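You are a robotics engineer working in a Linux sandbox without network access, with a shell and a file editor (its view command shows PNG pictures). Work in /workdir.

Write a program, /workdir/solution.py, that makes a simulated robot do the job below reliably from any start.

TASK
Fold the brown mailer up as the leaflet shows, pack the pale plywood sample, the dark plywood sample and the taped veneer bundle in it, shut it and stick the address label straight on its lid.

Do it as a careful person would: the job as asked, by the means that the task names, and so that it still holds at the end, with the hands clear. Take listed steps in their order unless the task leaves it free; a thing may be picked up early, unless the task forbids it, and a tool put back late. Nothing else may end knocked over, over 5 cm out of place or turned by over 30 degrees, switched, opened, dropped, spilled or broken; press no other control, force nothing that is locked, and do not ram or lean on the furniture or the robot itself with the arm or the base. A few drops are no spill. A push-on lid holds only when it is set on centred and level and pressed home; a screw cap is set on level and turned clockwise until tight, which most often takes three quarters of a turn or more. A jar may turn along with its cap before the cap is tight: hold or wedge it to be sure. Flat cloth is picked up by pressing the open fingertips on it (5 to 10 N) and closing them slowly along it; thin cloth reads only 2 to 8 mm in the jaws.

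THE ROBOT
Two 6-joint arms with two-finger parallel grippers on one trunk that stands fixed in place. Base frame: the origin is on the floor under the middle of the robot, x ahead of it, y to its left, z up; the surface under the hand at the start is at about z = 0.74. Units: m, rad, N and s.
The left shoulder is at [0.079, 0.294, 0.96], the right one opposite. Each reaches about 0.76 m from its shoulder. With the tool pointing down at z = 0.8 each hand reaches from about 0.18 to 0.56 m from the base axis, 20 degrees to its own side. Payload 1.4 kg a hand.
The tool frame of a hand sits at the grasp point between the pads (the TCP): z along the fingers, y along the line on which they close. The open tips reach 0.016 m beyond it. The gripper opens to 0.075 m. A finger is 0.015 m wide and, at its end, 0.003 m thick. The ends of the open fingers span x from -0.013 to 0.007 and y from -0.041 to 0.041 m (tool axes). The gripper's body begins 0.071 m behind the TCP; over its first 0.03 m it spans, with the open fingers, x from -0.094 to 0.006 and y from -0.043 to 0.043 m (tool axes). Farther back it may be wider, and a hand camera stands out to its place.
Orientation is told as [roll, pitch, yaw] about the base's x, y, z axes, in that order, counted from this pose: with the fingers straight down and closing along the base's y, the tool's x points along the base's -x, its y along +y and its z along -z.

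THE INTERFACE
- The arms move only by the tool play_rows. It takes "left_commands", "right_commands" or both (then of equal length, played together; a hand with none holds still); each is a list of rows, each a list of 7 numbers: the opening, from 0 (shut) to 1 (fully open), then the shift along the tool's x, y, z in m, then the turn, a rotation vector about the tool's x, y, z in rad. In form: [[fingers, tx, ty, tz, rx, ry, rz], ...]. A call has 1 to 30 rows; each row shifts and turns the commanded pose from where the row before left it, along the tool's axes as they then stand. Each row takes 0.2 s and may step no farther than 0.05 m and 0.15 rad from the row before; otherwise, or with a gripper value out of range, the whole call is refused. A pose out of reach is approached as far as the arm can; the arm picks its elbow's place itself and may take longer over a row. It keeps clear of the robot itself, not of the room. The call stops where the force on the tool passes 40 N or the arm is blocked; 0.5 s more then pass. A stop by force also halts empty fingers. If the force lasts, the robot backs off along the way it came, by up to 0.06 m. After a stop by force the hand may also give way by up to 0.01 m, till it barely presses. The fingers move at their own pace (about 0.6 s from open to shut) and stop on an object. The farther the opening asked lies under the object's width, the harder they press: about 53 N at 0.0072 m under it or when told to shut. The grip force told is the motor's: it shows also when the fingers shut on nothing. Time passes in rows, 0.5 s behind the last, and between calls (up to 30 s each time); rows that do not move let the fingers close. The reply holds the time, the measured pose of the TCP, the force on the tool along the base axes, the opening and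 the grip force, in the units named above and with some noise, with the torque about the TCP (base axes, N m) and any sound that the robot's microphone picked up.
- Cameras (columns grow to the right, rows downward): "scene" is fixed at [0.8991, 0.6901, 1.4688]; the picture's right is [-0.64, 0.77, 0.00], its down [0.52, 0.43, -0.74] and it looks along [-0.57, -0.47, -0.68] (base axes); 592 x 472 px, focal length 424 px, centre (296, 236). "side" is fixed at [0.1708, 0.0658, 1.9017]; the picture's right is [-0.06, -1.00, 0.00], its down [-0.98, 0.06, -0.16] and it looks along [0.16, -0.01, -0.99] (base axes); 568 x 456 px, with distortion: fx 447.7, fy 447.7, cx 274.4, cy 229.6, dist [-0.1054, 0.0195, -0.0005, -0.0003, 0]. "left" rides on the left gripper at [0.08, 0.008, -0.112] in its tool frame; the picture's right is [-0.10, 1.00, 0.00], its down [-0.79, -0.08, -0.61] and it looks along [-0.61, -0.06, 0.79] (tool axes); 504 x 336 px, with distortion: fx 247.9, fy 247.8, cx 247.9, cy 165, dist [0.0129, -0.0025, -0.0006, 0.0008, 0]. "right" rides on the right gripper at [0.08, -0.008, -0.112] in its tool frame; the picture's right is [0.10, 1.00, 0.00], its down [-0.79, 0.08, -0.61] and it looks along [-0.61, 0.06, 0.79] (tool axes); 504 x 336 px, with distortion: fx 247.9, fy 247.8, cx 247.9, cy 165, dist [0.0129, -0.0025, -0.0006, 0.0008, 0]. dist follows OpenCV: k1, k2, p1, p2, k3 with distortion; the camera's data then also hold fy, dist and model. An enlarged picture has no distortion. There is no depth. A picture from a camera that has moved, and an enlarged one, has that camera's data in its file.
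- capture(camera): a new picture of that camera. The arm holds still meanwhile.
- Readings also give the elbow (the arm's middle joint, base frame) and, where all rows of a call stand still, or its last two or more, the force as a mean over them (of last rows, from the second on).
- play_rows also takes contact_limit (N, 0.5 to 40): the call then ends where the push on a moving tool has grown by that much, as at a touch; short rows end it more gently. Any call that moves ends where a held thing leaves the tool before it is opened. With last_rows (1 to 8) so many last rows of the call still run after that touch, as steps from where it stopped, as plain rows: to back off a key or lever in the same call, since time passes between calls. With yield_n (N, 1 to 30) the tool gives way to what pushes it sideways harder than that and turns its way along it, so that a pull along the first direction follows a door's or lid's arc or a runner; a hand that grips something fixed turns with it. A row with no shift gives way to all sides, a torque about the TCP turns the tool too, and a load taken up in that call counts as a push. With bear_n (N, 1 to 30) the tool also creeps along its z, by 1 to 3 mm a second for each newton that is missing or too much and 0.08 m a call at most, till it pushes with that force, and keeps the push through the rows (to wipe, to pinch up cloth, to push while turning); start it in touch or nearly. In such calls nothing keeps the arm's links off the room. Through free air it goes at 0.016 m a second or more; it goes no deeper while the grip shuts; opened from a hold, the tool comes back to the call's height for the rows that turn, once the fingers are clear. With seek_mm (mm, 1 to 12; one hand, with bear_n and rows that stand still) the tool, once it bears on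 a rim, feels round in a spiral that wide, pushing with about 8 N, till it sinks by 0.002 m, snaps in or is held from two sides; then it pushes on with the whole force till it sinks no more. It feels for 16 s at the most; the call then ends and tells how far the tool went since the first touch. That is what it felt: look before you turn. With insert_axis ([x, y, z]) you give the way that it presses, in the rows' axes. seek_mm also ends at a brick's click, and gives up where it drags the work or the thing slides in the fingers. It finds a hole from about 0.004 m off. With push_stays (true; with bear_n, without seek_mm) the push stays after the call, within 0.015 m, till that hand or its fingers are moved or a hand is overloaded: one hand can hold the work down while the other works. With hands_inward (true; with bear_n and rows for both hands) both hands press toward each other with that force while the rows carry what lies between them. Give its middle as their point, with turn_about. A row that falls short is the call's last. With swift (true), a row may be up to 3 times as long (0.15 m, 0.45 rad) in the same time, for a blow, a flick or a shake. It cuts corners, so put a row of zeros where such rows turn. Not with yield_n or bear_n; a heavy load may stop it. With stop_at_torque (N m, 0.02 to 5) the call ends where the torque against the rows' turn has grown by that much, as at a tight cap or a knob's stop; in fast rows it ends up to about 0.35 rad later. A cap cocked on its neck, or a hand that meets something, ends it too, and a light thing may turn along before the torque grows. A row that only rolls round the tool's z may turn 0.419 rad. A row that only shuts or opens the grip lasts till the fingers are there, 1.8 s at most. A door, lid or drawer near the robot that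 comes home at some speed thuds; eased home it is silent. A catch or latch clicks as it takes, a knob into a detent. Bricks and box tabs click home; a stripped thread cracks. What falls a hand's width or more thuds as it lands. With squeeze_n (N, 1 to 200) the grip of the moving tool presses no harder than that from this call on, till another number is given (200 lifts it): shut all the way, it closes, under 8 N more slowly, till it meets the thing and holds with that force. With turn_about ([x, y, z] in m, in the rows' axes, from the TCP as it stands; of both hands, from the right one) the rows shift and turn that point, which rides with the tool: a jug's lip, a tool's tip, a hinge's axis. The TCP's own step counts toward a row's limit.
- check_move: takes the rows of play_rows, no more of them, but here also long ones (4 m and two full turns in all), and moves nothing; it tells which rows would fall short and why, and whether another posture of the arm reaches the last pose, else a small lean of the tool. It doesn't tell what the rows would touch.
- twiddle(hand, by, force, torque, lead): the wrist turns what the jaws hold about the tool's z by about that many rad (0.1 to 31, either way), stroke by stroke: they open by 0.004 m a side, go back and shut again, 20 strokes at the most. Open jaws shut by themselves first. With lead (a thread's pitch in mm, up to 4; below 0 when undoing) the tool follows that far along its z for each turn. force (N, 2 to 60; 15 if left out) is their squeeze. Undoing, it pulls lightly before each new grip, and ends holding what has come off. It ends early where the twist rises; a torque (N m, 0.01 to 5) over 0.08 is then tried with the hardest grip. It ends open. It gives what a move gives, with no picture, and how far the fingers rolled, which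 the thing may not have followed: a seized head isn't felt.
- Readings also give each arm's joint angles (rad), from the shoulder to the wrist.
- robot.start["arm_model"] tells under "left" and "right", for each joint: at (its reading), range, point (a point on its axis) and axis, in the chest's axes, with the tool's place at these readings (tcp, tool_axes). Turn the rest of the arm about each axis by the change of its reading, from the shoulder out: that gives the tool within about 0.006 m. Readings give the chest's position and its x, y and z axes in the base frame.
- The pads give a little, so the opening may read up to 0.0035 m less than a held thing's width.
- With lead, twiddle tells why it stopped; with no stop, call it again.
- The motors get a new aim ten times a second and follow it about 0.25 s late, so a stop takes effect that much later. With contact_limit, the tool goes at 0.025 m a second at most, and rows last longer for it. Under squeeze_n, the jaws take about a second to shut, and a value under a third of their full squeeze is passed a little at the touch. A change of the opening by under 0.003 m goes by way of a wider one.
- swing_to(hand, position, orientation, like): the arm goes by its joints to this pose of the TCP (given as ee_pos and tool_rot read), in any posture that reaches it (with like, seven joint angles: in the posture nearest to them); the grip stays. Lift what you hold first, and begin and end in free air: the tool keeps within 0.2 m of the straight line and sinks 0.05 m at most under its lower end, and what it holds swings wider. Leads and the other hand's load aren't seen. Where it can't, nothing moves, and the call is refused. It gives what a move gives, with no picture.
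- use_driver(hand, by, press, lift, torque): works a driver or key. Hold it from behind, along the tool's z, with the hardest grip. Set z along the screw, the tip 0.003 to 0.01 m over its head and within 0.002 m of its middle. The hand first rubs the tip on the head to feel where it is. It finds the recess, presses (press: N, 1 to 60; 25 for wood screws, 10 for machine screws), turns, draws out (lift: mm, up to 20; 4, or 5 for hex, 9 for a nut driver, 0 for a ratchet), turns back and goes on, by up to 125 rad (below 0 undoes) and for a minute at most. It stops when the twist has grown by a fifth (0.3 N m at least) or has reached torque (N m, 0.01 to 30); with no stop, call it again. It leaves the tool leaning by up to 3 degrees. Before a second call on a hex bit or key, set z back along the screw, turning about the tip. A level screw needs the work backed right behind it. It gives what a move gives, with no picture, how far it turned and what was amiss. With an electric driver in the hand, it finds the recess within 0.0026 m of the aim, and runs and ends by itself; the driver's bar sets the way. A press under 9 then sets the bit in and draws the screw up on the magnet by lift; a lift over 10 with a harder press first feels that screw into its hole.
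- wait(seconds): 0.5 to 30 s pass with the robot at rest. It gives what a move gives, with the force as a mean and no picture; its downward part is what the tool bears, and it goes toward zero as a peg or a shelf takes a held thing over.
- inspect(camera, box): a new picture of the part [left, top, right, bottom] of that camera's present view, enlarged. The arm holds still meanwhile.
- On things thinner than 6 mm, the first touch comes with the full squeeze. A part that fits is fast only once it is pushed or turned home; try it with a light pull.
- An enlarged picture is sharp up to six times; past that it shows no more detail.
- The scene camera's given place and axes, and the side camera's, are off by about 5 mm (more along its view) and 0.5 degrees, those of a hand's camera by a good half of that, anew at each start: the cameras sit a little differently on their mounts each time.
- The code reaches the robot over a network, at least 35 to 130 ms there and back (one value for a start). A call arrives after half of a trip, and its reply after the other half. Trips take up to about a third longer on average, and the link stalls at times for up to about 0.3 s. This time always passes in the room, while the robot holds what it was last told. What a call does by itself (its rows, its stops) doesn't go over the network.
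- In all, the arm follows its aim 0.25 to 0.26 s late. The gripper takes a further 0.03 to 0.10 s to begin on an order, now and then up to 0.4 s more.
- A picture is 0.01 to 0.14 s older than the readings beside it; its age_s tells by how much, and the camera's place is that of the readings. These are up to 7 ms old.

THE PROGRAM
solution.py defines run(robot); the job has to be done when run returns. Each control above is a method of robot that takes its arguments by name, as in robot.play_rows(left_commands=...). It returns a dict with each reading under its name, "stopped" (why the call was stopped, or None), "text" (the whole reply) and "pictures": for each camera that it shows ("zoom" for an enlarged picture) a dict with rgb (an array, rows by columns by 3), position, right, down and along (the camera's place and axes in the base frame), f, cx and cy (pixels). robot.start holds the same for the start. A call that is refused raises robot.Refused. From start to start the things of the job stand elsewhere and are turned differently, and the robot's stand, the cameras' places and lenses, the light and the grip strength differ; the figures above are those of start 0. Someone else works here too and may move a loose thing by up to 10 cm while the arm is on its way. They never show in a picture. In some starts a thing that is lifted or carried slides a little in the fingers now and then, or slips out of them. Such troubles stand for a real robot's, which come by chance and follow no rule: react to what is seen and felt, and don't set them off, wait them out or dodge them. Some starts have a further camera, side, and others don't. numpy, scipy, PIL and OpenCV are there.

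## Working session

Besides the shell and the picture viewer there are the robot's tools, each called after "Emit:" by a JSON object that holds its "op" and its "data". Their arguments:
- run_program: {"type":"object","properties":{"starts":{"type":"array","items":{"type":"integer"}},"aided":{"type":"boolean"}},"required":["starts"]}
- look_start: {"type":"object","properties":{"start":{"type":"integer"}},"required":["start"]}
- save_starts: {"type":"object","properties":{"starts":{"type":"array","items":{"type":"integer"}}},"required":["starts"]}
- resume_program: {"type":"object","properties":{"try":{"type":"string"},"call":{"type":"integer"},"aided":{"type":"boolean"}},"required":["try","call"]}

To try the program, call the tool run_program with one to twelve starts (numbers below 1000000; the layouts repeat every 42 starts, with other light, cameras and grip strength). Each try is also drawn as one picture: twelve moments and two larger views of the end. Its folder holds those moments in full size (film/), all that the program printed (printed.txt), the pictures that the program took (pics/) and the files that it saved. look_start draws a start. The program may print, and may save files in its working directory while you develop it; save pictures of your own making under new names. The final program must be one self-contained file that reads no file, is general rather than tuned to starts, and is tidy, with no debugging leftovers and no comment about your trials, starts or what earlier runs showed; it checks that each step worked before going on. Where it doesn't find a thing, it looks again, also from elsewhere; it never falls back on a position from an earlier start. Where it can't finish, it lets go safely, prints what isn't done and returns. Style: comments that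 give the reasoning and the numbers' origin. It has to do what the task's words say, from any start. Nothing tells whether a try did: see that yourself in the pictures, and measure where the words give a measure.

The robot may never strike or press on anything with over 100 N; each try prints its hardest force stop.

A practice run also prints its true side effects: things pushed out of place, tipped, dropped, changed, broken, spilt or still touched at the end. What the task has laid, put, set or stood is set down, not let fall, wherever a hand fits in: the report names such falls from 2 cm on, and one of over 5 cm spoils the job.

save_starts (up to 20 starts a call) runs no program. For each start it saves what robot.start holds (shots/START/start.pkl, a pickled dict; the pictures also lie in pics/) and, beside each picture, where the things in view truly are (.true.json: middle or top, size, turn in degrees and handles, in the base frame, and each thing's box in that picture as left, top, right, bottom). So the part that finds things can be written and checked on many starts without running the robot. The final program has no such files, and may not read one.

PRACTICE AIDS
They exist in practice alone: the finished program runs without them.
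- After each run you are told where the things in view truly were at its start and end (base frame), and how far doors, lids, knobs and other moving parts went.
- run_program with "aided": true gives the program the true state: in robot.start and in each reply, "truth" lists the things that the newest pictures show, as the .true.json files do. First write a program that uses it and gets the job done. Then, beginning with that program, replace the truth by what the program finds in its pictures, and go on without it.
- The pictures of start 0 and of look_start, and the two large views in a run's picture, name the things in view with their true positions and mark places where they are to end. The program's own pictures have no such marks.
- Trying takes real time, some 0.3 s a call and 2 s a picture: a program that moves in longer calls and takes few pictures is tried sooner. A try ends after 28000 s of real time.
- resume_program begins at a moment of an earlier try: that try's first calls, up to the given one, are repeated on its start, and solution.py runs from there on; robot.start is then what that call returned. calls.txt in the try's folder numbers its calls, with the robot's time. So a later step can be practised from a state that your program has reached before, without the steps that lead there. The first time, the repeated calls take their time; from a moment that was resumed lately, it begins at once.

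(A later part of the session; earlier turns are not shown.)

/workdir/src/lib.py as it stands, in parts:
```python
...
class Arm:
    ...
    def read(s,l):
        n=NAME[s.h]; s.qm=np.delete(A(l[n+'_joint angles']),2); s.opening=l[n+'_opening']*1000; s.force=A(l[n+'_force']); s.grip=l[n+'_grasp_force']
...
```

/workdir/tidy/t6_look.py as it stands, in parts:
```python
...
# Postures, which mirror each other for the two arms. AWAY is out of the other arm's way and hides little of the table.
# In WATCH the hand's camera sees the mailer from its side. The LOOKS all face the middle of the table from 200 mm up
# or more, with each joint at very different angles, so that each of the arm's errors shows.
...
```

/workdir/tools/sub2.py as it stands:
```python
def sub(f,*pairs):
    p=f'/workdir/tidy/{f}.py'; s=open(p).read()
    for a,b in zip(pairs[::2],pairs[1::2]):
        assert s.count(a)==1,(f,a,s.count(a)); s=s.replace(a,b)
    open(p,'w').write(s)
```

```bash
cd /workdir; cat tidy/t2_plan.py
```

```text
# ======================================================================================================================
# Room for the hands
# ======================================================================================================================

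# An arm is a set of balls, sized after the task's figures for the gripper and its camera.
# A finger: x and z in the tool frame and the radius, which is half its thickness there.
FINGER = array([(x, z, radius) for z, radius, xs in (
    (6, 2, (5, -9)), (-4, 2.7, (4, -7, -16)), (-14, 3.7, (3, -10, -22)), (-27, 6.3, (1, -14, -28)),
    (-41, 9.5, (-2, -20, -36)), (-55, 11.5, (-5, -28, -52, -76))) for x in xs])
# The gripper's slide, its motor and the camera on its stalk: x, y, z and radius.
BODY = array([(x, y, -76, 14) for x in (-80, -56, -32, -8) for y in (-31, 0, 31)]
             + [(-44, 0, z, 32) for z in (-108, -140, -172)]
             + [(82, 0, -114, 22), (50, 0, -121, 12), (20, 0, -125, 12)], float)
WRIST_MOTOR = array([[45], [68]])  # mm along the fifth axis
ON_FOREARM, ON_UPPER_ARM = np.linspace(0, 1, 6)[:, None], array([[0.5], [0.75]])  # shares of these links
RADIUS = np.r_[FINGER[:, 2], FINGER[:, 2], BODY[:, 3], [34] * 2, [38] * 8].astype(np.float32)
BEHIND = TIP[2] - np.r_[FINGER[:, 1], FINGER[:, 1], BODY[:, 2], [-180] * 2, [-250] * 8]  # how far behind the tips
BULK = BEHIND > 50
# The clearance that each ball wants. The tips are known best; the rest may be turned by 6 degrees about them.
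WANTED = np.clip(0.11 * BEHIND, 1, 20).astype(np.float32)
# The shut fingers (x, y, z, radius): all of them, and their ends with the very tips.
SHUT = array([(x, side * radius, z, radius) for x, z, radius in FINGER for side in (1, -1)])
ENDS = array([(x, side * radius, z, radius) for x, z, radius in [(5, 13.5, 1.4), (-2, 13.5, 1.4), *FINGER[:14]]
              for side in (1, -1)], np.float32)


def balls(hand, q, jaws):
    """The centres of the balls in the base frame, for joint angles q[..., 6]."""
    p, R, points, axes = fk(hand, q)
    fingers = [np.c_[FINGER[:, 0], side * (jaws / 2 + FINGER[:, 2]), FINGER[:, 1]] for side in (1, -1)]
    upper, elbow, lower, wrist = (points[..., i:i + 1, :] for i in (1, 2, 3, 4))
    return np.concatenate([p[..., None, :] + np.vstack([*fingers, BODY[:, :3]]) @ np.swapaxes(R, -1, -2),
                           wrist - hand * WRIST_MOTOR * axes[..., 4:5, :],
                           elbow + ON_FOREARM * (lower - elbow),
                           upper + ON_UPPER_ARM * (elbow - upper)], -2).astype(np.float32)


class Block:
    """An upright box in the base frame, given by its centre, its yaw and half its sides."""

    def __init__(self, centre, yaw, half):
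        self.centre, self.half = array(centre, np.float32), array(half, np.float32)
        self.R = rot(Z, yaw).astype(np.float32)

    def away(self, P):
        return norm(np.maximum(np.abs((P - self.centre) @ self.R) - self.half, 0), axis=-1)


def half_planes(outline):
    """The outward normals of an outline's convex hull, and how far each side is from the origin."""
    hull = cv2.convexHull(array(outline, np.float32))[:, 0]
    sides = np.roll(hull, -1, 0) - hull
    normals = sides[:, ::-1] * [1, -1] / norm(sides, axis=1)[:, None]
    return normals.astype(np.float32), (normals * hull).sum(1).astype(np.float32)


HULLS = {name: half_planes(panel[3]) for name, panel in PANELS.items()}
CHEST = Block([0, 0, 885], 0, [180, 420, 60])  # the plate that the arms stand on


def distances(rig, P, angles):
    """How far the points P are from the table, from each block and from each panel."""
    found = {"table": P[..., 2] - TABLE, **{name: block.away(P) for name, block in rig.blocks.items()}}
    columns = P.reshape(-1, 3).T
    for name, (R, shift) in fold(angles).items():
        normals, reach = HULLS[name]
        planes = rig.axes @ R @ np.c_[np.r_[normals.T, [0 * reach]], Z]  # the panel's sides, then its middle plane
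        levels = rig.to_base(shift) @ planes + [*reach, 1.5]
        beyond = planes.T.astype(np.float32) @ columns - levels.astype(np.float32)[:, None]
        found[name] = (np.sqrt(np.maximum(beyond[:-1].max(0), 0) ** 2 + beyond[-1] ** 2) - 1.5).reshape(P.shape[:-1])
    return found


def room(rig, B, angles, touch=(), wanted=WANTED):
    """The least clearance of each set of balls B, as a share of what is wanted.

    touch maps the name of a panel or block to the length of the fingers' ends that may touch it.
    """
    gaps = distances(rig, B, angles)
    for name in gaps.keys() & touch:
        gaps[name][..., BEHIND < touch[name]] = 999
    return ((np.minimum.reduce(list(gaps.values())) - RADIUS) / wanted).min(-1)


def off_chest(hand, q, jaws):
    """Like room, for the robot's chest. The robot guards that by its own readings, so q is as read."""
    return ((CHEST.away(balls(hand, q, jaws)) - RADIUS) / WANTED)[..., BEHIND < 200].min(-1)


def apart(B, other, part=BULK):
    """The gap between each arm B[k] and the other arm."""
    if not B.size:
        return np.zeros(B.shape[:-2])
    B, other = B[..., part, :], other[part]
    squares = (B * B).sum(-1)[..., None] + (other * other).sum(-1) - 2 * B @ other.T
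    return (np.sqrt(np.maximum(squares, 0)) - RADIUS[part, None] - RADIUS[part]).min((-1, -2))


# Costs are squares of "what is missing / what can be borne", so that 1 is a mild fault and 10 a real risk.

def shortfall(value, wanted, bearable):
    return (np.maximum(wanted - value, 0) / bearable) ** 2


def cramp(share):
    """The cost of having this share of the wanted clearance."""
    return np.where(share < 0.3, np.inf, shortfall(share, 1.3, 0.5))


def crowd(gap):
    """The cost of this gap between the arms. The robot guards the commanded poses, which lead by centimetres."""
    return np.where(gap < 25, np.inf, shortfall(gap, 70, 25))


def rate(rig, hand, P, Rs, jaws, angles, touch=()):
    """Joint angles, balls and cost of poses with the finger tips at P; the cost is infinite where the arm can't be."""
    cal = rig.arm[hand].cal
    Rs = rig.axes @ Rs
    Q, margin = ik(hand, rig.origin + P @ rig.axes.T - Rs @ TIP - cal[SHIFT], Rs)
    readings = Q - cal[ZEROS]
    margin = deg(np.minimum(to_limits(readings), margin + 0.05))
    B, cost = np.zeros((len(Q), len(RADIUS), 3), np.float32), np.full(len(Q), np.inf)
    ok = margin > 4
    if ok.any():  # pressing takes the wrist's command up to 18 degrees beyond its posture
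        B[ok] = balls(hand, Q[ok], jaws) + cal[SHIFT].astype(np.float32)
        cost[ok] = cramp(room(rig, B[ok], angles, touch)) + shortfall(margin[ok], 18, 10)
    near_chest = (cost < np.inf) & (B[:, BEHIND < 200, 0].min(-1, initial=999) < 250)
    if near_chest.any():
        cost[near_chest] += cramp(off_chest(hand, readings[near_chest], jaws))
    return Q, B, cost


def rate_goals(rig, hand, goals, angles, touch=()):
    P, Rs = array([goal.tips() for goal in goals]), array([goal.R for goal in goals])
    return rate(rig, hand, P, Rs, goals[0].jaws, angles, touch)


def rate_ways(rig, hand, ways, cost, touches):
    """Adds to the cost of each way, which is a list of goals; touches tells for each moment what may be touched."""
    cost = array(cost, float)
    for goals, touch in zip(zip(*ways), touches):
        cost = cost + rate_goals(rig, hand, goals, rig.angles, touch)[2]
    return cost


# ======================================================================================================================
# Planning a step: a list of stages, the poses that a hand may have at each, and the cheapest chain of them
# ======================================================================================================================

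# Tool axes that point anywhere from down to nearly level, some 12 degrees apart.
POSES = array([aim(tilt, azimuth, roll) for tilt in range(0, 85, 12)
               for azimuth in np.arange(0, 360, 360 / max(1, round(30 * np.sin(rad(tilt)))))
               for roll in range(0, 360, 15)])


class Stage:
    """The shut finger tips are at p, in any of the POSES, while the creases have these angles.

    liking gives a further cost for tool axes. A fresh stage needn't be near the one before.
    """

    jaws = 0
    fresh = False

    def __init__(self, p, angles, touch=(), liking=None):
        self.p, self.angles, self.touch, self.liking = array(p, float), angles, touch, liking

    def place(self, Rs):
        """The place of the tips and the further cost, for each of these tool axes."""
        return self.p + 0 * Rs[:, 0], self.liking(Rs) if self.liking else np.zeros(len(Rs))

    def poses(self, rig, hand):
        Rs = POSES[ik(hand, rig.to_base(self.p) - rig.axes @ POSES @ TIP, rig.axes @ POSES)[1] > 0]
        P, cost = self.place(Rs) if len(Rs) else (Rs[:, 0], array([]))
        return P, Rs, cost


class Contact(Stage):
    """The shut fingers lie against a panel's outer face at its point x, y, or gap short of it.

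    They may touch with their flank, as long as that keeps the tips within 13 mm of the face.
    """

    def __init__(self, name, x, y, angles, gap=0):
        self.R, shift = fold(angles)[name]
        self.name, self.spot, self.normal, self.gap = name, array([x, y, 0]), self.R[:, 2], gap
        super().__init__(self.R @ self.spot + shift, angles, {name: 60})

    def standoff(self, Rs):
        """How far the tips are from the face when the fingers touch it."""
        P = (self.spot + (ENDS[:, :3] - TIP) @ np.swapaxes(self.R.T @ Rs, 1, 2)).astype(np.float32).reshape(-1, 3)
        radii = np.tile(ENDS[:, 3], len(Rs))
        normals, reach = HULLS[self.name]
        over_panel = (normals @ P[:, :2].T - reach[:, None]).max(0) < radii
        return np.where(over_panel, P[:, 2] + radii, 0).reshape(len(Rs), -1).max(1, initial=0)

    def place(self, Rs):
        off = self.standoff(Rs)
        return self.p - (off + self.gap)[:, None] * self.normal, np.where(off < 13, shortfall(4, off, 3.9), np.inf)


class Posed(Stage):
    """A stage of a step that has a few fixed ways of being done; there is a goal and a cost for each way."""

    def __init__(self, goals, angles, touch=(), cost=0):
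        super().__init__(goals[0].p, angles, touch)
        self.goals, self.jaws, self.cost = goals, goals[0].jaws, cost + np.zeros(len(goals))

    def poses(self, rig, hand):
        return array([goal.tips() for goal in self.goals]), array([goal.R for goal in self.goals]), self.cost


class Plan:
    """The hand that works and its goal at each stage, and the goal with which the other hand holds the mailer."""

    def __init__(self, cost=np.inf, hand=None, stages=(), goals=(), holder=None):
        self.cost, self.hand, self.stages, self.goals, self.holder = cost, hand, stages, goals, holder


def choices(rig, hand, stages):
    """For each stage: this hand's 400 best goals, their balls and cost, and the cost of coming from each goal before.

    None if the hand has no goal at some stage.
    """
    found, before = [], None
    for stage in stages:
        P, Rs, liking = stage.poses(rig, hand)
        index = np.flatnonzero(liking < np.inf)
        Q, B, cost = rate(rig, hand, P[index], Rs[index], stage.jaws, stage.angles, stage.touch)
        cost += liking[index]
        best = np.argsort(cost)[:min(400, (cost < np.inf).sum())]
        if not len(best):
            return None
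        index, wrists = index[best], Q[best, 3:]
        goals = [stage.goals[i] if isinstance(stage, Posed) else Goal(P[i], Rs[i]) for i in index]
        if before is None:
            moves = None
        elif stage.fresh:
            moves = np.zeros((len(before[0]), len(index)))
        else:
            if isinstance(stage, Posed):  # the hand keeps to one way
                moves = np.where(before[0][:, None] == index, 0, np.inf)
            else:  # it turns little between stages, since its tips would slip on the card
                turn = deg(np.arccos(np.clip((before[1].reshape(-1, 9) @ Rs[index].reshape(-1, 9).T - 1) / 2, -1, 1)))
                moves = np.where(turn < 33, turn / 30 + (turn / 25) ** 2, np.inf)
            swing = np.abs(before[2][:, None] - wrists).max(-1)  # the wrist mustn't flip on the way
            moves += np.where(swing < 1.2, shortfall(0.4, swing, 0.25), np.inf)
        found.append((goals, B[best], cost[best], moves))
        before = index, Rs[index], wrists
    return found


def chain(options, other=None):
    """The cheapest way through the choices (Viterbi), clear of the other arm's balls: its cost and its goals."""
    total, origins = None, []
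    for _, B, cost, moves in options:
        if moves is not None:
            arrivals = total[:, None] + moves
            origins.append(arrivals.argmin(0))
            cost = cost + arrivals.min(0)
        total = cost.copy()
        if other is not None:
            ok = total < np.inf
            total[ok] += crowd(apart(B[ok], other))
    way = [total.argmin()]
    for origin in origins[::-1]:
        way.append(origin[way[-1]])
    return total.min(), [option[0][i] for option, i in zip(options, way[::-1])]


def plan_solo(rig, stages):
    """The best plan for one hand alone."""
    best = Plan()
    for hand in NAME:
        options = choices(rig, hand, stages)
        if options:
            cost, goals = chain(options)
            if cost < best.cost:
                best = Plan(cost, hand, stages, goals)
    return best


def plan_team(rig, stages, holds, best=Plan()):
    """The best plan in which the other hand holds the mailer, which is too light to stay put; or else `best`.

    holds(rig, hand, stages) lists the ways to hold as (cost, goal, balls), the cheapest first.
    """
    for hand in NAME:
        options = choices(rig, hand, stages)
        unhindered = chain(options)[0] if options else np.inf
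        if unhindered >= best.cost:
            continue
        for hold_cost, holder, B in holds(rig, -hand, stages):
            if hold_cost + unhindered >= best.cost:
                break
            cost, goals = chain(options, B)
            if hold_cost + cost < best.cost:
                best = Plan(hold_cost + cost, hand, stages, goals, holder)
    return best


def all_angles(stages):
    return list({str(stage.angles): stage.angles for stage in stages}.values())


# Where the open finger tips may press on the base (3 mm of card and half a tip), and how they may lean.
SPOTS = array([(x, y, 4.5) for x in (-66, -44, -22, 0, 22, 44, 66) for y in (-44, -22, 0, 22, 33, 44)])
LEANS = array([aim(tilt, azimuth, roll) for tilt in (0, 14, 26, 36, 46, 52) for azimuth in range(0, 360, 15)
               for roll in (0, 180) if tilt or not roll])


def by_pressing(liking):
    """Holds in which the parted finger tips press on the base; liking(P, jaws) is the cost of places and openings."""
    def holds(rig, hand, stages):
        states = sorted(all_angles(stages), key=lambda angles: -sum(angles.values()))
        # A folded ear may swing 20 degrees farther in.
        states.append({name: a + 20 * (name[1:] in ("fe", "be") and a > 45) for name, a in states[0].items()})
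        worker = array([rig.to_base(stage.p) for stage in stages], np.float32)
        P, Rs = np.repeat(SPOTS, len(LEANS), 0), np.tile(LEANS, (len(SPOTS), 1, 1))
        found = []
        for jaws in (40, 56, 72):
            _, B, cost = rate(rig, hand, P, Rs, jaws, states[0], {"base": 20})
            cost += liking(P, jaws) + (1 + Rs[:, 2, 2]) * 8
            ok = np.flatnonzero(cost < np.inf)
            to_worker = (norm(B[ok][:, BULK, None] - worker, axis=-1).min(-1) - RADIUS[BULK]).min(-1)
            cost[ok] += shortfall(to_worker, 110, 25)
            ok = ok[np.argsort(cost[ok])[:500]]
            worst = np.max([cramp(room(rig, B[ok], angles, {"base": 20})) for angles in states], 0)
            found += [(cost[i] + 2 * w, Goal(P[i], Rs[i], jaws), B[i]) for i, w in zip(ok, worst) if w < np.inf]
        unlike = []
        for press in sorted(found, key=lambda press: press[0]):
            if all(np.abs(press[2] - other[2])[BEHIND < 200].max() > 45 for other in unlike):
                unlike.append(press)
            if len(unlike) == 40:
                break
        return unlike

    return holds


class Handle:
    """A grip from above on the front wall or a back ear, by which its wall is set to the angles `up`.

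    The grip is at the panel's point x, y; the hand leans in the panel's plane and has its camera on this side.
    """

    def __init__(self, name, up, x, y, lean, camera):
        self.name, self.up, self.x, self.y, self.lean, self.camera = name, up, x, y, lean, camera
        self.wall = "fw" if name == "fw" else "bw"

    def goal(self, angles, jaws=0, back=0, force=(0, 0, 0)):
        outward = -1 if self.name == "fw" else 1
        panel, shift = fold(angles)[self.name]
        R = rot(panel[:, 2], np.sign(self.x) * self.lean) @ frame(-outward * panel[:, 1], self.camera * panel[:, 0])
        goal = Goal(panel @ [self.x, outward * self.y, 1.5] + shift - back * R[:, 2], R, jaws, force)
        goal.handle = self
        return goal

    def eased(self, angles):
        """Three sets of angles through which the wall is let back to where it will rest."""
        top = bent(angles, **self.up)
        if self.name == "fw":
            return [bent(top, fw=min(top["fw"], max(angles["fw"], 87)))] * 3
        return [bent(top, bw=a) for a in np.linspace(top["bw"], max(angles["bw"], sprung(top["bw"])), 3)]

    def path(self, angles, jaws=3):
        """Pairs of goal and angles: above the grip, at it, up with the wall in steps of 18 degrees, and twice away."""
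        count = int(abs(self.up[self.wall] - angles[self.wall]) / 18) + 1
        first, *rising = [bent(angles, **{k: angles[k] + (a - angles[k]) * i / count for k, a in self.up.items()})
                          for i in range(count + 1)]
        return ([(self.goal(first, 28, back), first) for back in (55, 0)]
                + [(self.goal(state, jaws), state) for state in rising]
                + [(self.goal(state, 28, 55), state) for state in self.eased(angles)[::2]])


def handle_stages(angles, name, up):
    """The stages of taking a handle. Grips are some 25 mm below the upper edge, and upright hands are liked best."""
    if name == "fw":
        spots = [(x, 98, abs(x) / 40 - 0.8) for x in (-62, -32, 32, 62)]
        leans, upright = range(-50, 51, 10), 0
    else:
        spots = [(sign_of(name) * x, y, cost) for x, y, cost in ((132, 98, 0), (142, 96, 0.2), (143, 83, 0.5))]
        leans, upright = range(-130, 31, 5), (angles["bw"] + up["bw"]) / 2 - 90
    paths, costs = zip(*[(Handle(name, up, x, y, lean, camera).path(angles), cost + ((lean - upright) / 40) ** 2)
                         for x, y, cost in spots for lean in leans for camera in (1, -1) if abs(lean - upright) < 60])
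    return [Posed([path[i][0] for path in paths], state, {name: 60}, array(costs) / len(paths[0]))
            for i, (_, state) in enumerate(paths[0])]


def by_handle(name, up):
    """Holds in which a hand grips a Handle."""
    def holds(rig, hand, stages):
        own = handle_stages(rig.angles, name, up)
        rated = [rate_goals(rig, hand, stage.goals, stage.angles, stage.touch) for stage in own]
        worst = np.max([cost for _, _, cost in rated], 0)
        ok = np.flatnonzero(worst < np.inf)
        if not len(ok):
            return []
        _, B, cost = rated[-3]  # with the wall up
        for angles in all_angles(stages):
            cost[ok] = np.maximum(cost[ok], cramp(room(rig, B[ok], bent(angles, **up), {name: 60})))
        cost += worst + own[0].cost * len(own)
        return [(cost[i], own[-3].goals[i], B[i]) for i in np.argsort(cost)[:30] if cost[i] < np.inf]

    return holds


def front_up(angle=87):
    """The front wall as a handle. Beyond 88 degrees the lower edges of its ears jam on the base."""
    return "fw", {"fw": angle, "tilt": 0}


def back_up(ear, angle):
    """A folded back ear as a handle for the back wall."""
    return ear, {"bw": angle, ear: 88}


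# ======================================================================================================================
# Travelling through free air
# ======================================================================================================================

def travel(rig, hand, goal, jaws=None, load=0):
    """Takes a hand to a goal or posture: straight by the joints if that is clear, else by one or two other postures.

    load is the radius of what the hand carries.
    """
    arm, other = rig.arm[hand], rig.balls(-hand)
    jaws = arm.jaws if jaws is None else jaws
    start, end = arm.q, rig.solve(hand, goal)[0] if isinstance(goal, Goal) else goal
    shares = np.linspace(0, 1, 17)[1:-1, None]
    random = np.random.default_rng(0)

    def clearance(Q):
        widest = max(jaws, arm.jaws)
        B = arm.balls_at(Q, widest)
        least = np.minimum.reduce([room(rig, B, rig.angles, wanted=np.maximum(WANTED, for_tips)),
                                   off_chest(hand, Q, widest), (apart(B, other, BEHIND > 15) - 10) / 45])
        if load:
            p, R, _, _ = fk(hand, Q + arm.cal[ZEROS])
            gaps = distances(rig, (p + R @ TIP + arm.cal[SHIFT]).astype(np.float32), rig.angles)
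            least = np.minimum(least, (np.minimum.reduce(list(gaps.values())) - load) / 10)
        return least

    def is_clear(q0, q1, at_q0=2, at_q1=2):
        """Near an end that has less room than is enough, the way only has to gain room as it leaves that end."""
        gain = enough * 2.5 * np.abs(q1 - q0).max(-1)
        needed = np.minimum(np.minimum(at_q0 - 0.1 + shares * gain, at_q1 - 0.1 + (1 - shares) * gain), enough)
        return (clearance(q0 + shares[..., None] * (q1 - q0)) >= needed).all(0)

    def detour():
        """Random postures round the straight way, mostly above it; the shortest clear way through them."""
        V = start + random.random((500, 1)) * (end - start)
        V = V + random.normal(0, 1, (500, 6)) * random.uniform(0.1, 0.7, (500, 1)) - [0, 0.2, 0.2, 0, 0, 0]
        V = np.clip(V, LIMITS[:, 0] + 0.1, LIMITS[:, 1] - 0.1)
        V = V[clearance(V) > enough][:160]
        firsts, lasts = np.flatnonzero(is_clear(start, V, at_start)), np.flatnonzero(is_clear(V, end, 2, at_end))
        pairs = sorted((norm(start - V[i]) + norm(V[i] - V[j]) + norm(V[j] - end) + 0.3 * (i != j), i, j)
                       for i in firsts for j in lasts)
        return next(([V[i], V[j], end] for _, i, j in pairs[:150] if i == j or is_clear(V[[i]], V[[j]])[0]), None)

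    # A moving arm cuts corners, so even its tips want 9 mm. Less room is taken only where there is no more.
    for enough, for_tips in [(2.6, 9)] * rig.wary + [(1.6, 9), (1.1, 9), (0.7, 9), (0.7, 1)]:
        at_start, at_end = clearance(array([start, end]))
        way = [end] if is_clear(start[None], end[None], at_start, at_end)[0] else detour()
        if way:
            break
    else:
        raise Blocked(f"the {NAME[hand]} hand finds no clear way")
    rig.go_by_joints({hand: way}, jaws)
    if arm.astray or np.abs(arm.measured - arm.q).max() > 0.025:  # twice what friction leaves
        rig.anchor(hand)


def in_turn(rig):
    """The order in which the hands leave: the upper one first, but before that an arm in the other's parking place."""
    return sorted(NAME, key=lambda hand: (apart(balls(hand, WATCH, 75), rig.balls(-hand), BEHIND > 15) < 80,
                                          -rig.at(hand)[2]))


def park(rig, *hands):
    """Takes the hands to where their cameras watch the mailer."""
    for hand in hands or in_turn(rig):
        arm = rig.arm[hand]
        if np.abs(arm.q - WATCH).max() > 0.001:
            travel(rig, hand, WATCH, 0 if rig.label_plan and hand == RIGHT else 75)
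        if arm.astray or np.abs(arm.measured - arm.q).max() > 0.02:
            rig.anchor(hand)


def make_room_for(rig, hand):
    """The other hand gets out of the way of one that works alone."""
    if np.abs(rig.arm[-hand].q - AWAY).max() > 0.001:
        travel(rig, -hand, AWAY, 75)


def backed(rig, hand, goal, far):
    """The goal drawn back along the fingers, or more upward and homeward where the arm can't follow that."""
    home = rig.axes.T @ unit((shoulder(hand) - rig.origin) * [1, 1, 0])
    back = -goal.R[:, 2]
    ways = [goal.by(*far * unit(direction)) for direction in (back, Z + back, Z, Z + 0.5 * home, Z + home)]
    return max(ways, key=lambda way: min(0.05, rig.solve(hand, way)[1]))
```

```bash
cd /workdir; python3 - <<'EOF'
exec(open('/workdir/tools/sub2.py').read())
sub('t6_look','from 200 mm up','from 110 mm up')
EOF
cat tidy/t4_table.py; grep -n "def box" -A12 src/lib.py | cut -c1-260; grep -n "def truth" -A8 src/lib.py | cut -c1-260
```

```text
# ======================================================================================================================
# The things on the table
# ======================================================================================================================

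CELL = 5  # the table is mapped in cells of this size
GRID = np.stack(np.meshgrid(np.arange(100, 1000, CELL), np.arange(-750, 751, CELL), [0.0], indexing="ij"), -1)[:, :, 0]
SAMPLES = ("first sample", "second sample", "third sample")  # they are of one size, so it is no matter which is which
SAMPLE, LABEL = array([50, 24, 9.0]), array([33, 45, 0.0])  # half their sides
LABEL_Z = 815.0  # the height at which the feeder offers the label
HELD = 32  # the jaws take the label this far from its middle, on the end that juts out of the feeder


def lookup(cells, P):
    """The values of a map at the points P."""
    return cells[tuple(np.clip(((P[..., k] - GRID[0, 0, k]) / CELL + 0.5).astype(int), 0, cells.shape[k] - 1)
                       for k in (0, 1))]


def depth_in(cells):
    """How far each of the marked cells is from the nearest unmarked one."""
    return cv2.distanceTransform(cells.astype(np.uint8), cv2.DIST_L2, 5) * CELL


def footprint(rig, grow=0):
    """The cells that the mailer covers, seen from above, and those within grow of it."""
    cells = np.zeros(GRID.shape[:2], np.uint8)
    for name, (R, shift) in fold(rig.angles).items():
        P = placed(array([[x, y, 0] for x, y in PANELS[name][3]]) @ R.T + shift, rig.pose())
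        cv2.fillPoly(cells, [np.round((P - GRID[0, 0])[:, 1::-1] / CELL).astype(np.int32)], 1)
    return depth_in(1 - cells) <= grow


def borders_of(angles):
    """Points 15 mm apart along all borders of the panels, in the mailer's frame."""
    return np.vstack([BORDER[BORDER_PANEL == number][::3] @ R.T + shift
                      for number, (R, shift) in enumerate(fold(angles).values())])


def laid_out(views, z, *tests):
    """For each test of colour, a map of the share of the views that pass it at height z; closer views count more."""
    P, passed, total = GRID + z * Z, 0, 1e-9
    for view in views:
        U = view.pixel(P)
        colours, weights = view.sample(U), view.shows(P, U) * (view.p[2] - z) / norm(P - view.p, axis=-1) ** 2
        passed, total = passed + array([test(colours) for test in tests]) * weights, total + weights
    return (passed / total).astype(np.float32)


def rectangle(half, centre=(0, 0)):
    patch = np.stack(np.meshgrid(*[np.arange(-120, 121, CELL)] * 2, indexing="ij"), -1)
    return (np.abs(patch - centre) <= half).all(-1).astype(np.float32)


def match(layers, yaws):
    """Lays templates over their maps, given in pairs: the best score at each cell, up to 1 a pair, and its yaw."""
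    scores = array([sum(cv2.filter2D(cells, -1, turned(template, yaw) / template.sum(), borderType=cv2.BORDER_CONSTANT)
                        for cells, template in layers) for yaw in yaws])
    return scores.max(0), array(yaws)[scores.argmax(0)]


def find_samples(views, mailer):
    """The poses of blocks of wood with table round them, off the cells of the mailer; the surer ones first."""
    wood, table = laid_out(views, TABLE + SAMPLE[2], is_wood, is_table)
    wood[mailer], table[mailer] = 0, 0.7
    scores, yaws = match([(wood - table, rectangle((50, 22))),
                          (table - wood, rectangle((72, 47)) - rectangle((57, 32)))], range(0, 180, 6))
    scores[mailer] = 0
    found = []
    while scores.max() > 1:
        best = np.unravel_index(scores.argmax(), scores.shape)
        found.append(array([*GRID[best][:2], yaws[best]]))
        scores[norm(GRID - GRID[best], axis=-1) < 50] = 0
    return found


def find_label(views):
    """The pose of the white label on the dark feeder, whose body reaches out behind it, and a score up to 2."""
    white, dark = laid_out(views, LABEL_Z, is_white, is_dark)
    scores, yaws = match([(white - 0.5 * dark, rectangle((30, 42))),
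                          (dark - white, rectangle((55, 52), (0, 38)) * (1 - rectangle((38, 50))))], range(-270, 90, 5))
    best = np.unravel_index(scores.argmax(), scores.shape)
    return array([*GRID[best][:2], yaws[best]]), scores[best]


CUBE = array(list(np.ndindex(2, 2, 2))) * 2 - 1  # the corners


def fit_block(views, pose, half, z, contrast, fits, reaches=(12, 8, 5, 3, 3)):
    """Fits a block's outline to the pictures. Gives its pose and the share of its outline that was found."""
    def misfit(x):
        return np.concatenate([dot(view.pixel(placed(P, pose + x, z)) - E, N) for view, P, E, N in edges])

    corners, shares, x = CUBE * half, np.linspace(0.12, 0.88, 12)[:, None, None], np.zeros(3)
    for reach in reaches:
        edges, shown, R = [], 0, rot(Z, pose[2] + x[2])
        for view in views:
            U = view.pixel(placed(corners, pose + x, z)).astype(np.float32)
            hull = corners[cv2.convexHull(U, returnPoints=False)[:, 0]]
            sides = np.roll(hull, -1, 0) - hull
            level = norm(sides, axis=1) > 30  # the upright edges are too short
            own = (hull[level] + shares * sides[level]).reshape(-1, 3)
            P, along = placed(own, pose + x, z), np.tile(sides[level], (len(shares), 1))
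            U, N = view.normals(P, along @ R.T / 50, own @ R.T / 50)
            found, E = view.find_edges(U, N, reach, contrast, fits, 0.04)
            visible = view.shows(P, U)
            edges.append((view, own[found & visible], E[found & visible], N[found & visible]))
            shown += visible.sum()
        x, residuals, _ = settle(misfit, x, prior_of([25, 25, 20]), max(0.7, reach / 4))
    return pose + x, (np.abs(residuals) < 1.5).sum() / max(shown, 24)


def fit_sample(views, pose):
    def greening(fall, inner):
        return (fall[..., 0] - fall[..., 1] + 0.3 * np.abs(fall[..., 0])) / (inner.mean(-1) + 20)

    return fit_block(views, pose, SAMPLE, TABLE + SAMPLE[2], greening,
                     lambda inner, outer: is_wood(inner) & is_table(outer))


def paling(fall, inner):
    """The label's edge shows best in blue, of which card, table and feeder have little."""
    return fall[..., 2] / (inner[..., 2] + 20)


def ends_paper(inner, outer):
    return is_white(inner, 110) & ~is_white(outer, 110)


def fit_label(views, pose):
    """Fits the label on its feeder."""
    return fit_block(views, pose, LABEL, LABEL_Z, paling, lambda inner, outer: (inner.min(-1) > 110) & ~is_white(outer),
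                     (8, 5, 3, 3))


def sheet(grip, x, P):
    """Where the points P of a label are that hangs from the jaws; grip tells where they are and how it should hang.

    x is how it does hang: its shift along the axes grip.R, its turn about them, and how far it bends over 90 mm.
    """
    length = P[:, 1] + HELD
    bend = rad(x[6]) / 90 * length
    curved = np.c_[P[:, 0], length * np.sinc(bend / np.pi), -length * bend / 2]
    return (curved @ expm(rad(x[3:6])).T + x[:3]) @ grip.R.T + grip.p


SHEET_BORDER, SHEET_ALONG = np.split(
    array([[side * LABEL[0], y, 0, *Y] for side in (1, -1) for y in range(-38, 43, 5)]
          + [[x, side * LABEL[1], 0, *X] for side in (1, -1) for x in range(-29, 30, 5)]), 2, 1)


def fit_sheet(views, grip):
    """Fits the hanging label to the pictures from several first guesses: its x and the share of its outline found."""
    def misfit(x):
        return np.concatenate([dot(view.pixel(sheet(grip, x, P)) - E, N) / zoom for view, P, E, N, zoom in edges])

    best, best_share = np.zeros(7), 0
    for droop, skew in ((-8, 0), (-8, 12), (-8, -12), (-24, 0), (8, 0)):
        x = array([0, 0, 0, droop, 0, skew, 0.0])
        for reach in (20, 14, 9, 6, 4, 3, 3):
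            edges, shown, P = [], 0, sheet(grip, x, SHEET_BORDER)
            for view in views:
                U, N = view.normals(P, sheet(grip, x, SHEET_BORDER + SHEET_ALONG) - P,
                                    sheet(grip, x, 1.02 * SHEET_BORDER) - P)
                pixels = max(2, round(reach * view.focal[0] / norm(grip.p - view.p) / 1.5))  # reach is in 2/3 mm
                found, E = view.find_edges(U, N, pixels, paling, ends_paper, 0.06)
                visible = view.shows(P, U)
                found &= visible
                edges.append((view, SHEET_BORDER[found], E[found], N[found], pixels / reach))
                shown += visible.sum()
            x, residuals, _ = settle(misfit, x, prior_of([6, 6, 3, 14, 8, 12, 15]), max(0.7, reach / 4))
        share = (np.abs(residuals) < 1.5).sum() / max(shown, 40)
        if share > best_share:
            best, best_share = x, share
    return best, best_share


class Clutter:
    """Whatever hides the table from all views and is nothing known. It counts as 280 mm high, like the leaflet's stand.

    table marks the cells that are bare or known, and gap is each cell's distance from the clutter.
    """

    def __init__(self, views, known):
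        bare = np.any([laid_out([view], TABLE, is_table)[0] > 0.5 for view in views], 0)
        self.table = cv2.morphologyEx((bare | known).astype(np.uint8), cv2.MORPH_CLOSE, np.ones((3, 3)))
        wide = cv2.morphologyEx(self.table, cv2.MORPH_OPEN, np.ones((9, 9)))
        rows, columns = (np.flatnonzero(wide.sum(axis) > 25) for axis in (1, 0))
        top = np.zeros_like(wide)  # the table's extent
        top[rows[0]:, columns[0] + 3:columns[-1] - 2] = 1
        solid = cv2.morphologyEx((1 - self.table) * top, cv2.MORPH_OPEN, np.ones((7, 7))) > 0
        self.gap = depth_in(~(solid & (GRID[..., 0] > 430)))  # nearer than that it is the arms that hide the table

    def away(self, P):
        return np.hypot(lookup(self.gap, P), np.maximum(P[..., 2] - TABLE - 280, 0))


def note_sample(rig, name, pose):
    rig.things[name] = array(pose)
    rig.blocks[name] = Block([*pose[:2], TABLE + SAMPLE[2]], pose[2], SAMPLE)


def note_label(rig, pose):
    """The label and its feeder (120 x 118 x 76 mm) are blocks with a margin of 12 mm."""
    rig.things["label"] = array(pose)
    rig.blocks["label"] = Block([*pose[:2], LABEL_Z], pose[2], [45, 57, 10])
    rig.blocks["feeder"] = Block(placed(38 * Y, pose, TABLE + 37), pose[2], [72, 71, 44])


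93:    def box(s):
94-        m=s.th['brown mailer']; s.set(m['centre'][0]*1000,m['centre'][1]*1000,(m['yaw']+270)%360-270)
95-    def set(s,x,y,yaw): s.c=A([x,y,TABLE]); s.yaw=yaw; s.M=rot(Z,yaw)
96-    def into(s,g,pose):
97-        """a goal given in the frame of a thing at this pose, in the mailer's frame"""
98-        M=s.M.T@rot(Z,pose[2]); return g.but(p=s.M.T@([*pose[:2],TABLE]-s.c)+M@g.p,R=M@g.R,F=M@g.F)
99-    def world(s,x,y,yaw): return (*(s.c+s.M@[x,y,0])[:2],s.yaw+yaw)
100-    def at(s,h,pt=TIP):
101-        p,R=s.arm[h].pose(s.arm[h].qm-s.arm[h].bend); return s.M.T@(p+R@pt-s.c)
102-    def axes(s,h): return s.M.T@s.arm[h].pose(s.arm[h].qm-s.arm[h].bend)[1]
103-    def goal(s,h,pt=TIP):
104-        a=s.arm[h]; p,R=a.pose(a.q); return G(s.M.T@(p+R@pt-s.c),s.M.T@R,a.g,s.M.T@a.F,pt)
105-    def need(s,h):
88:    def truth(s):
89-        for t in s.last.get('truth',[]):
90-            s.th[t['name']]=t
91-            if t['name']=='brown mailer': s.real['tilt']=float(t['tilt']*(t['tilt']>2))
92-            if 'now' in t: s.real[''.join(w[0] for w in t['name'].split()[2:])]=t['now']
93-    def box(s):
94-        m=s.th['brown mailer']; s.set(m['centre'][0]*1000,m['centre'][1]*1000,(m['yaw']+270)%360-270)
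95-    def set(s,x,y,yaw): s.c=A([x,y,TABLE]); s.yaw=yaw; s.M=rot(Z,yaw)
96-    def into(s,g,pose):
```

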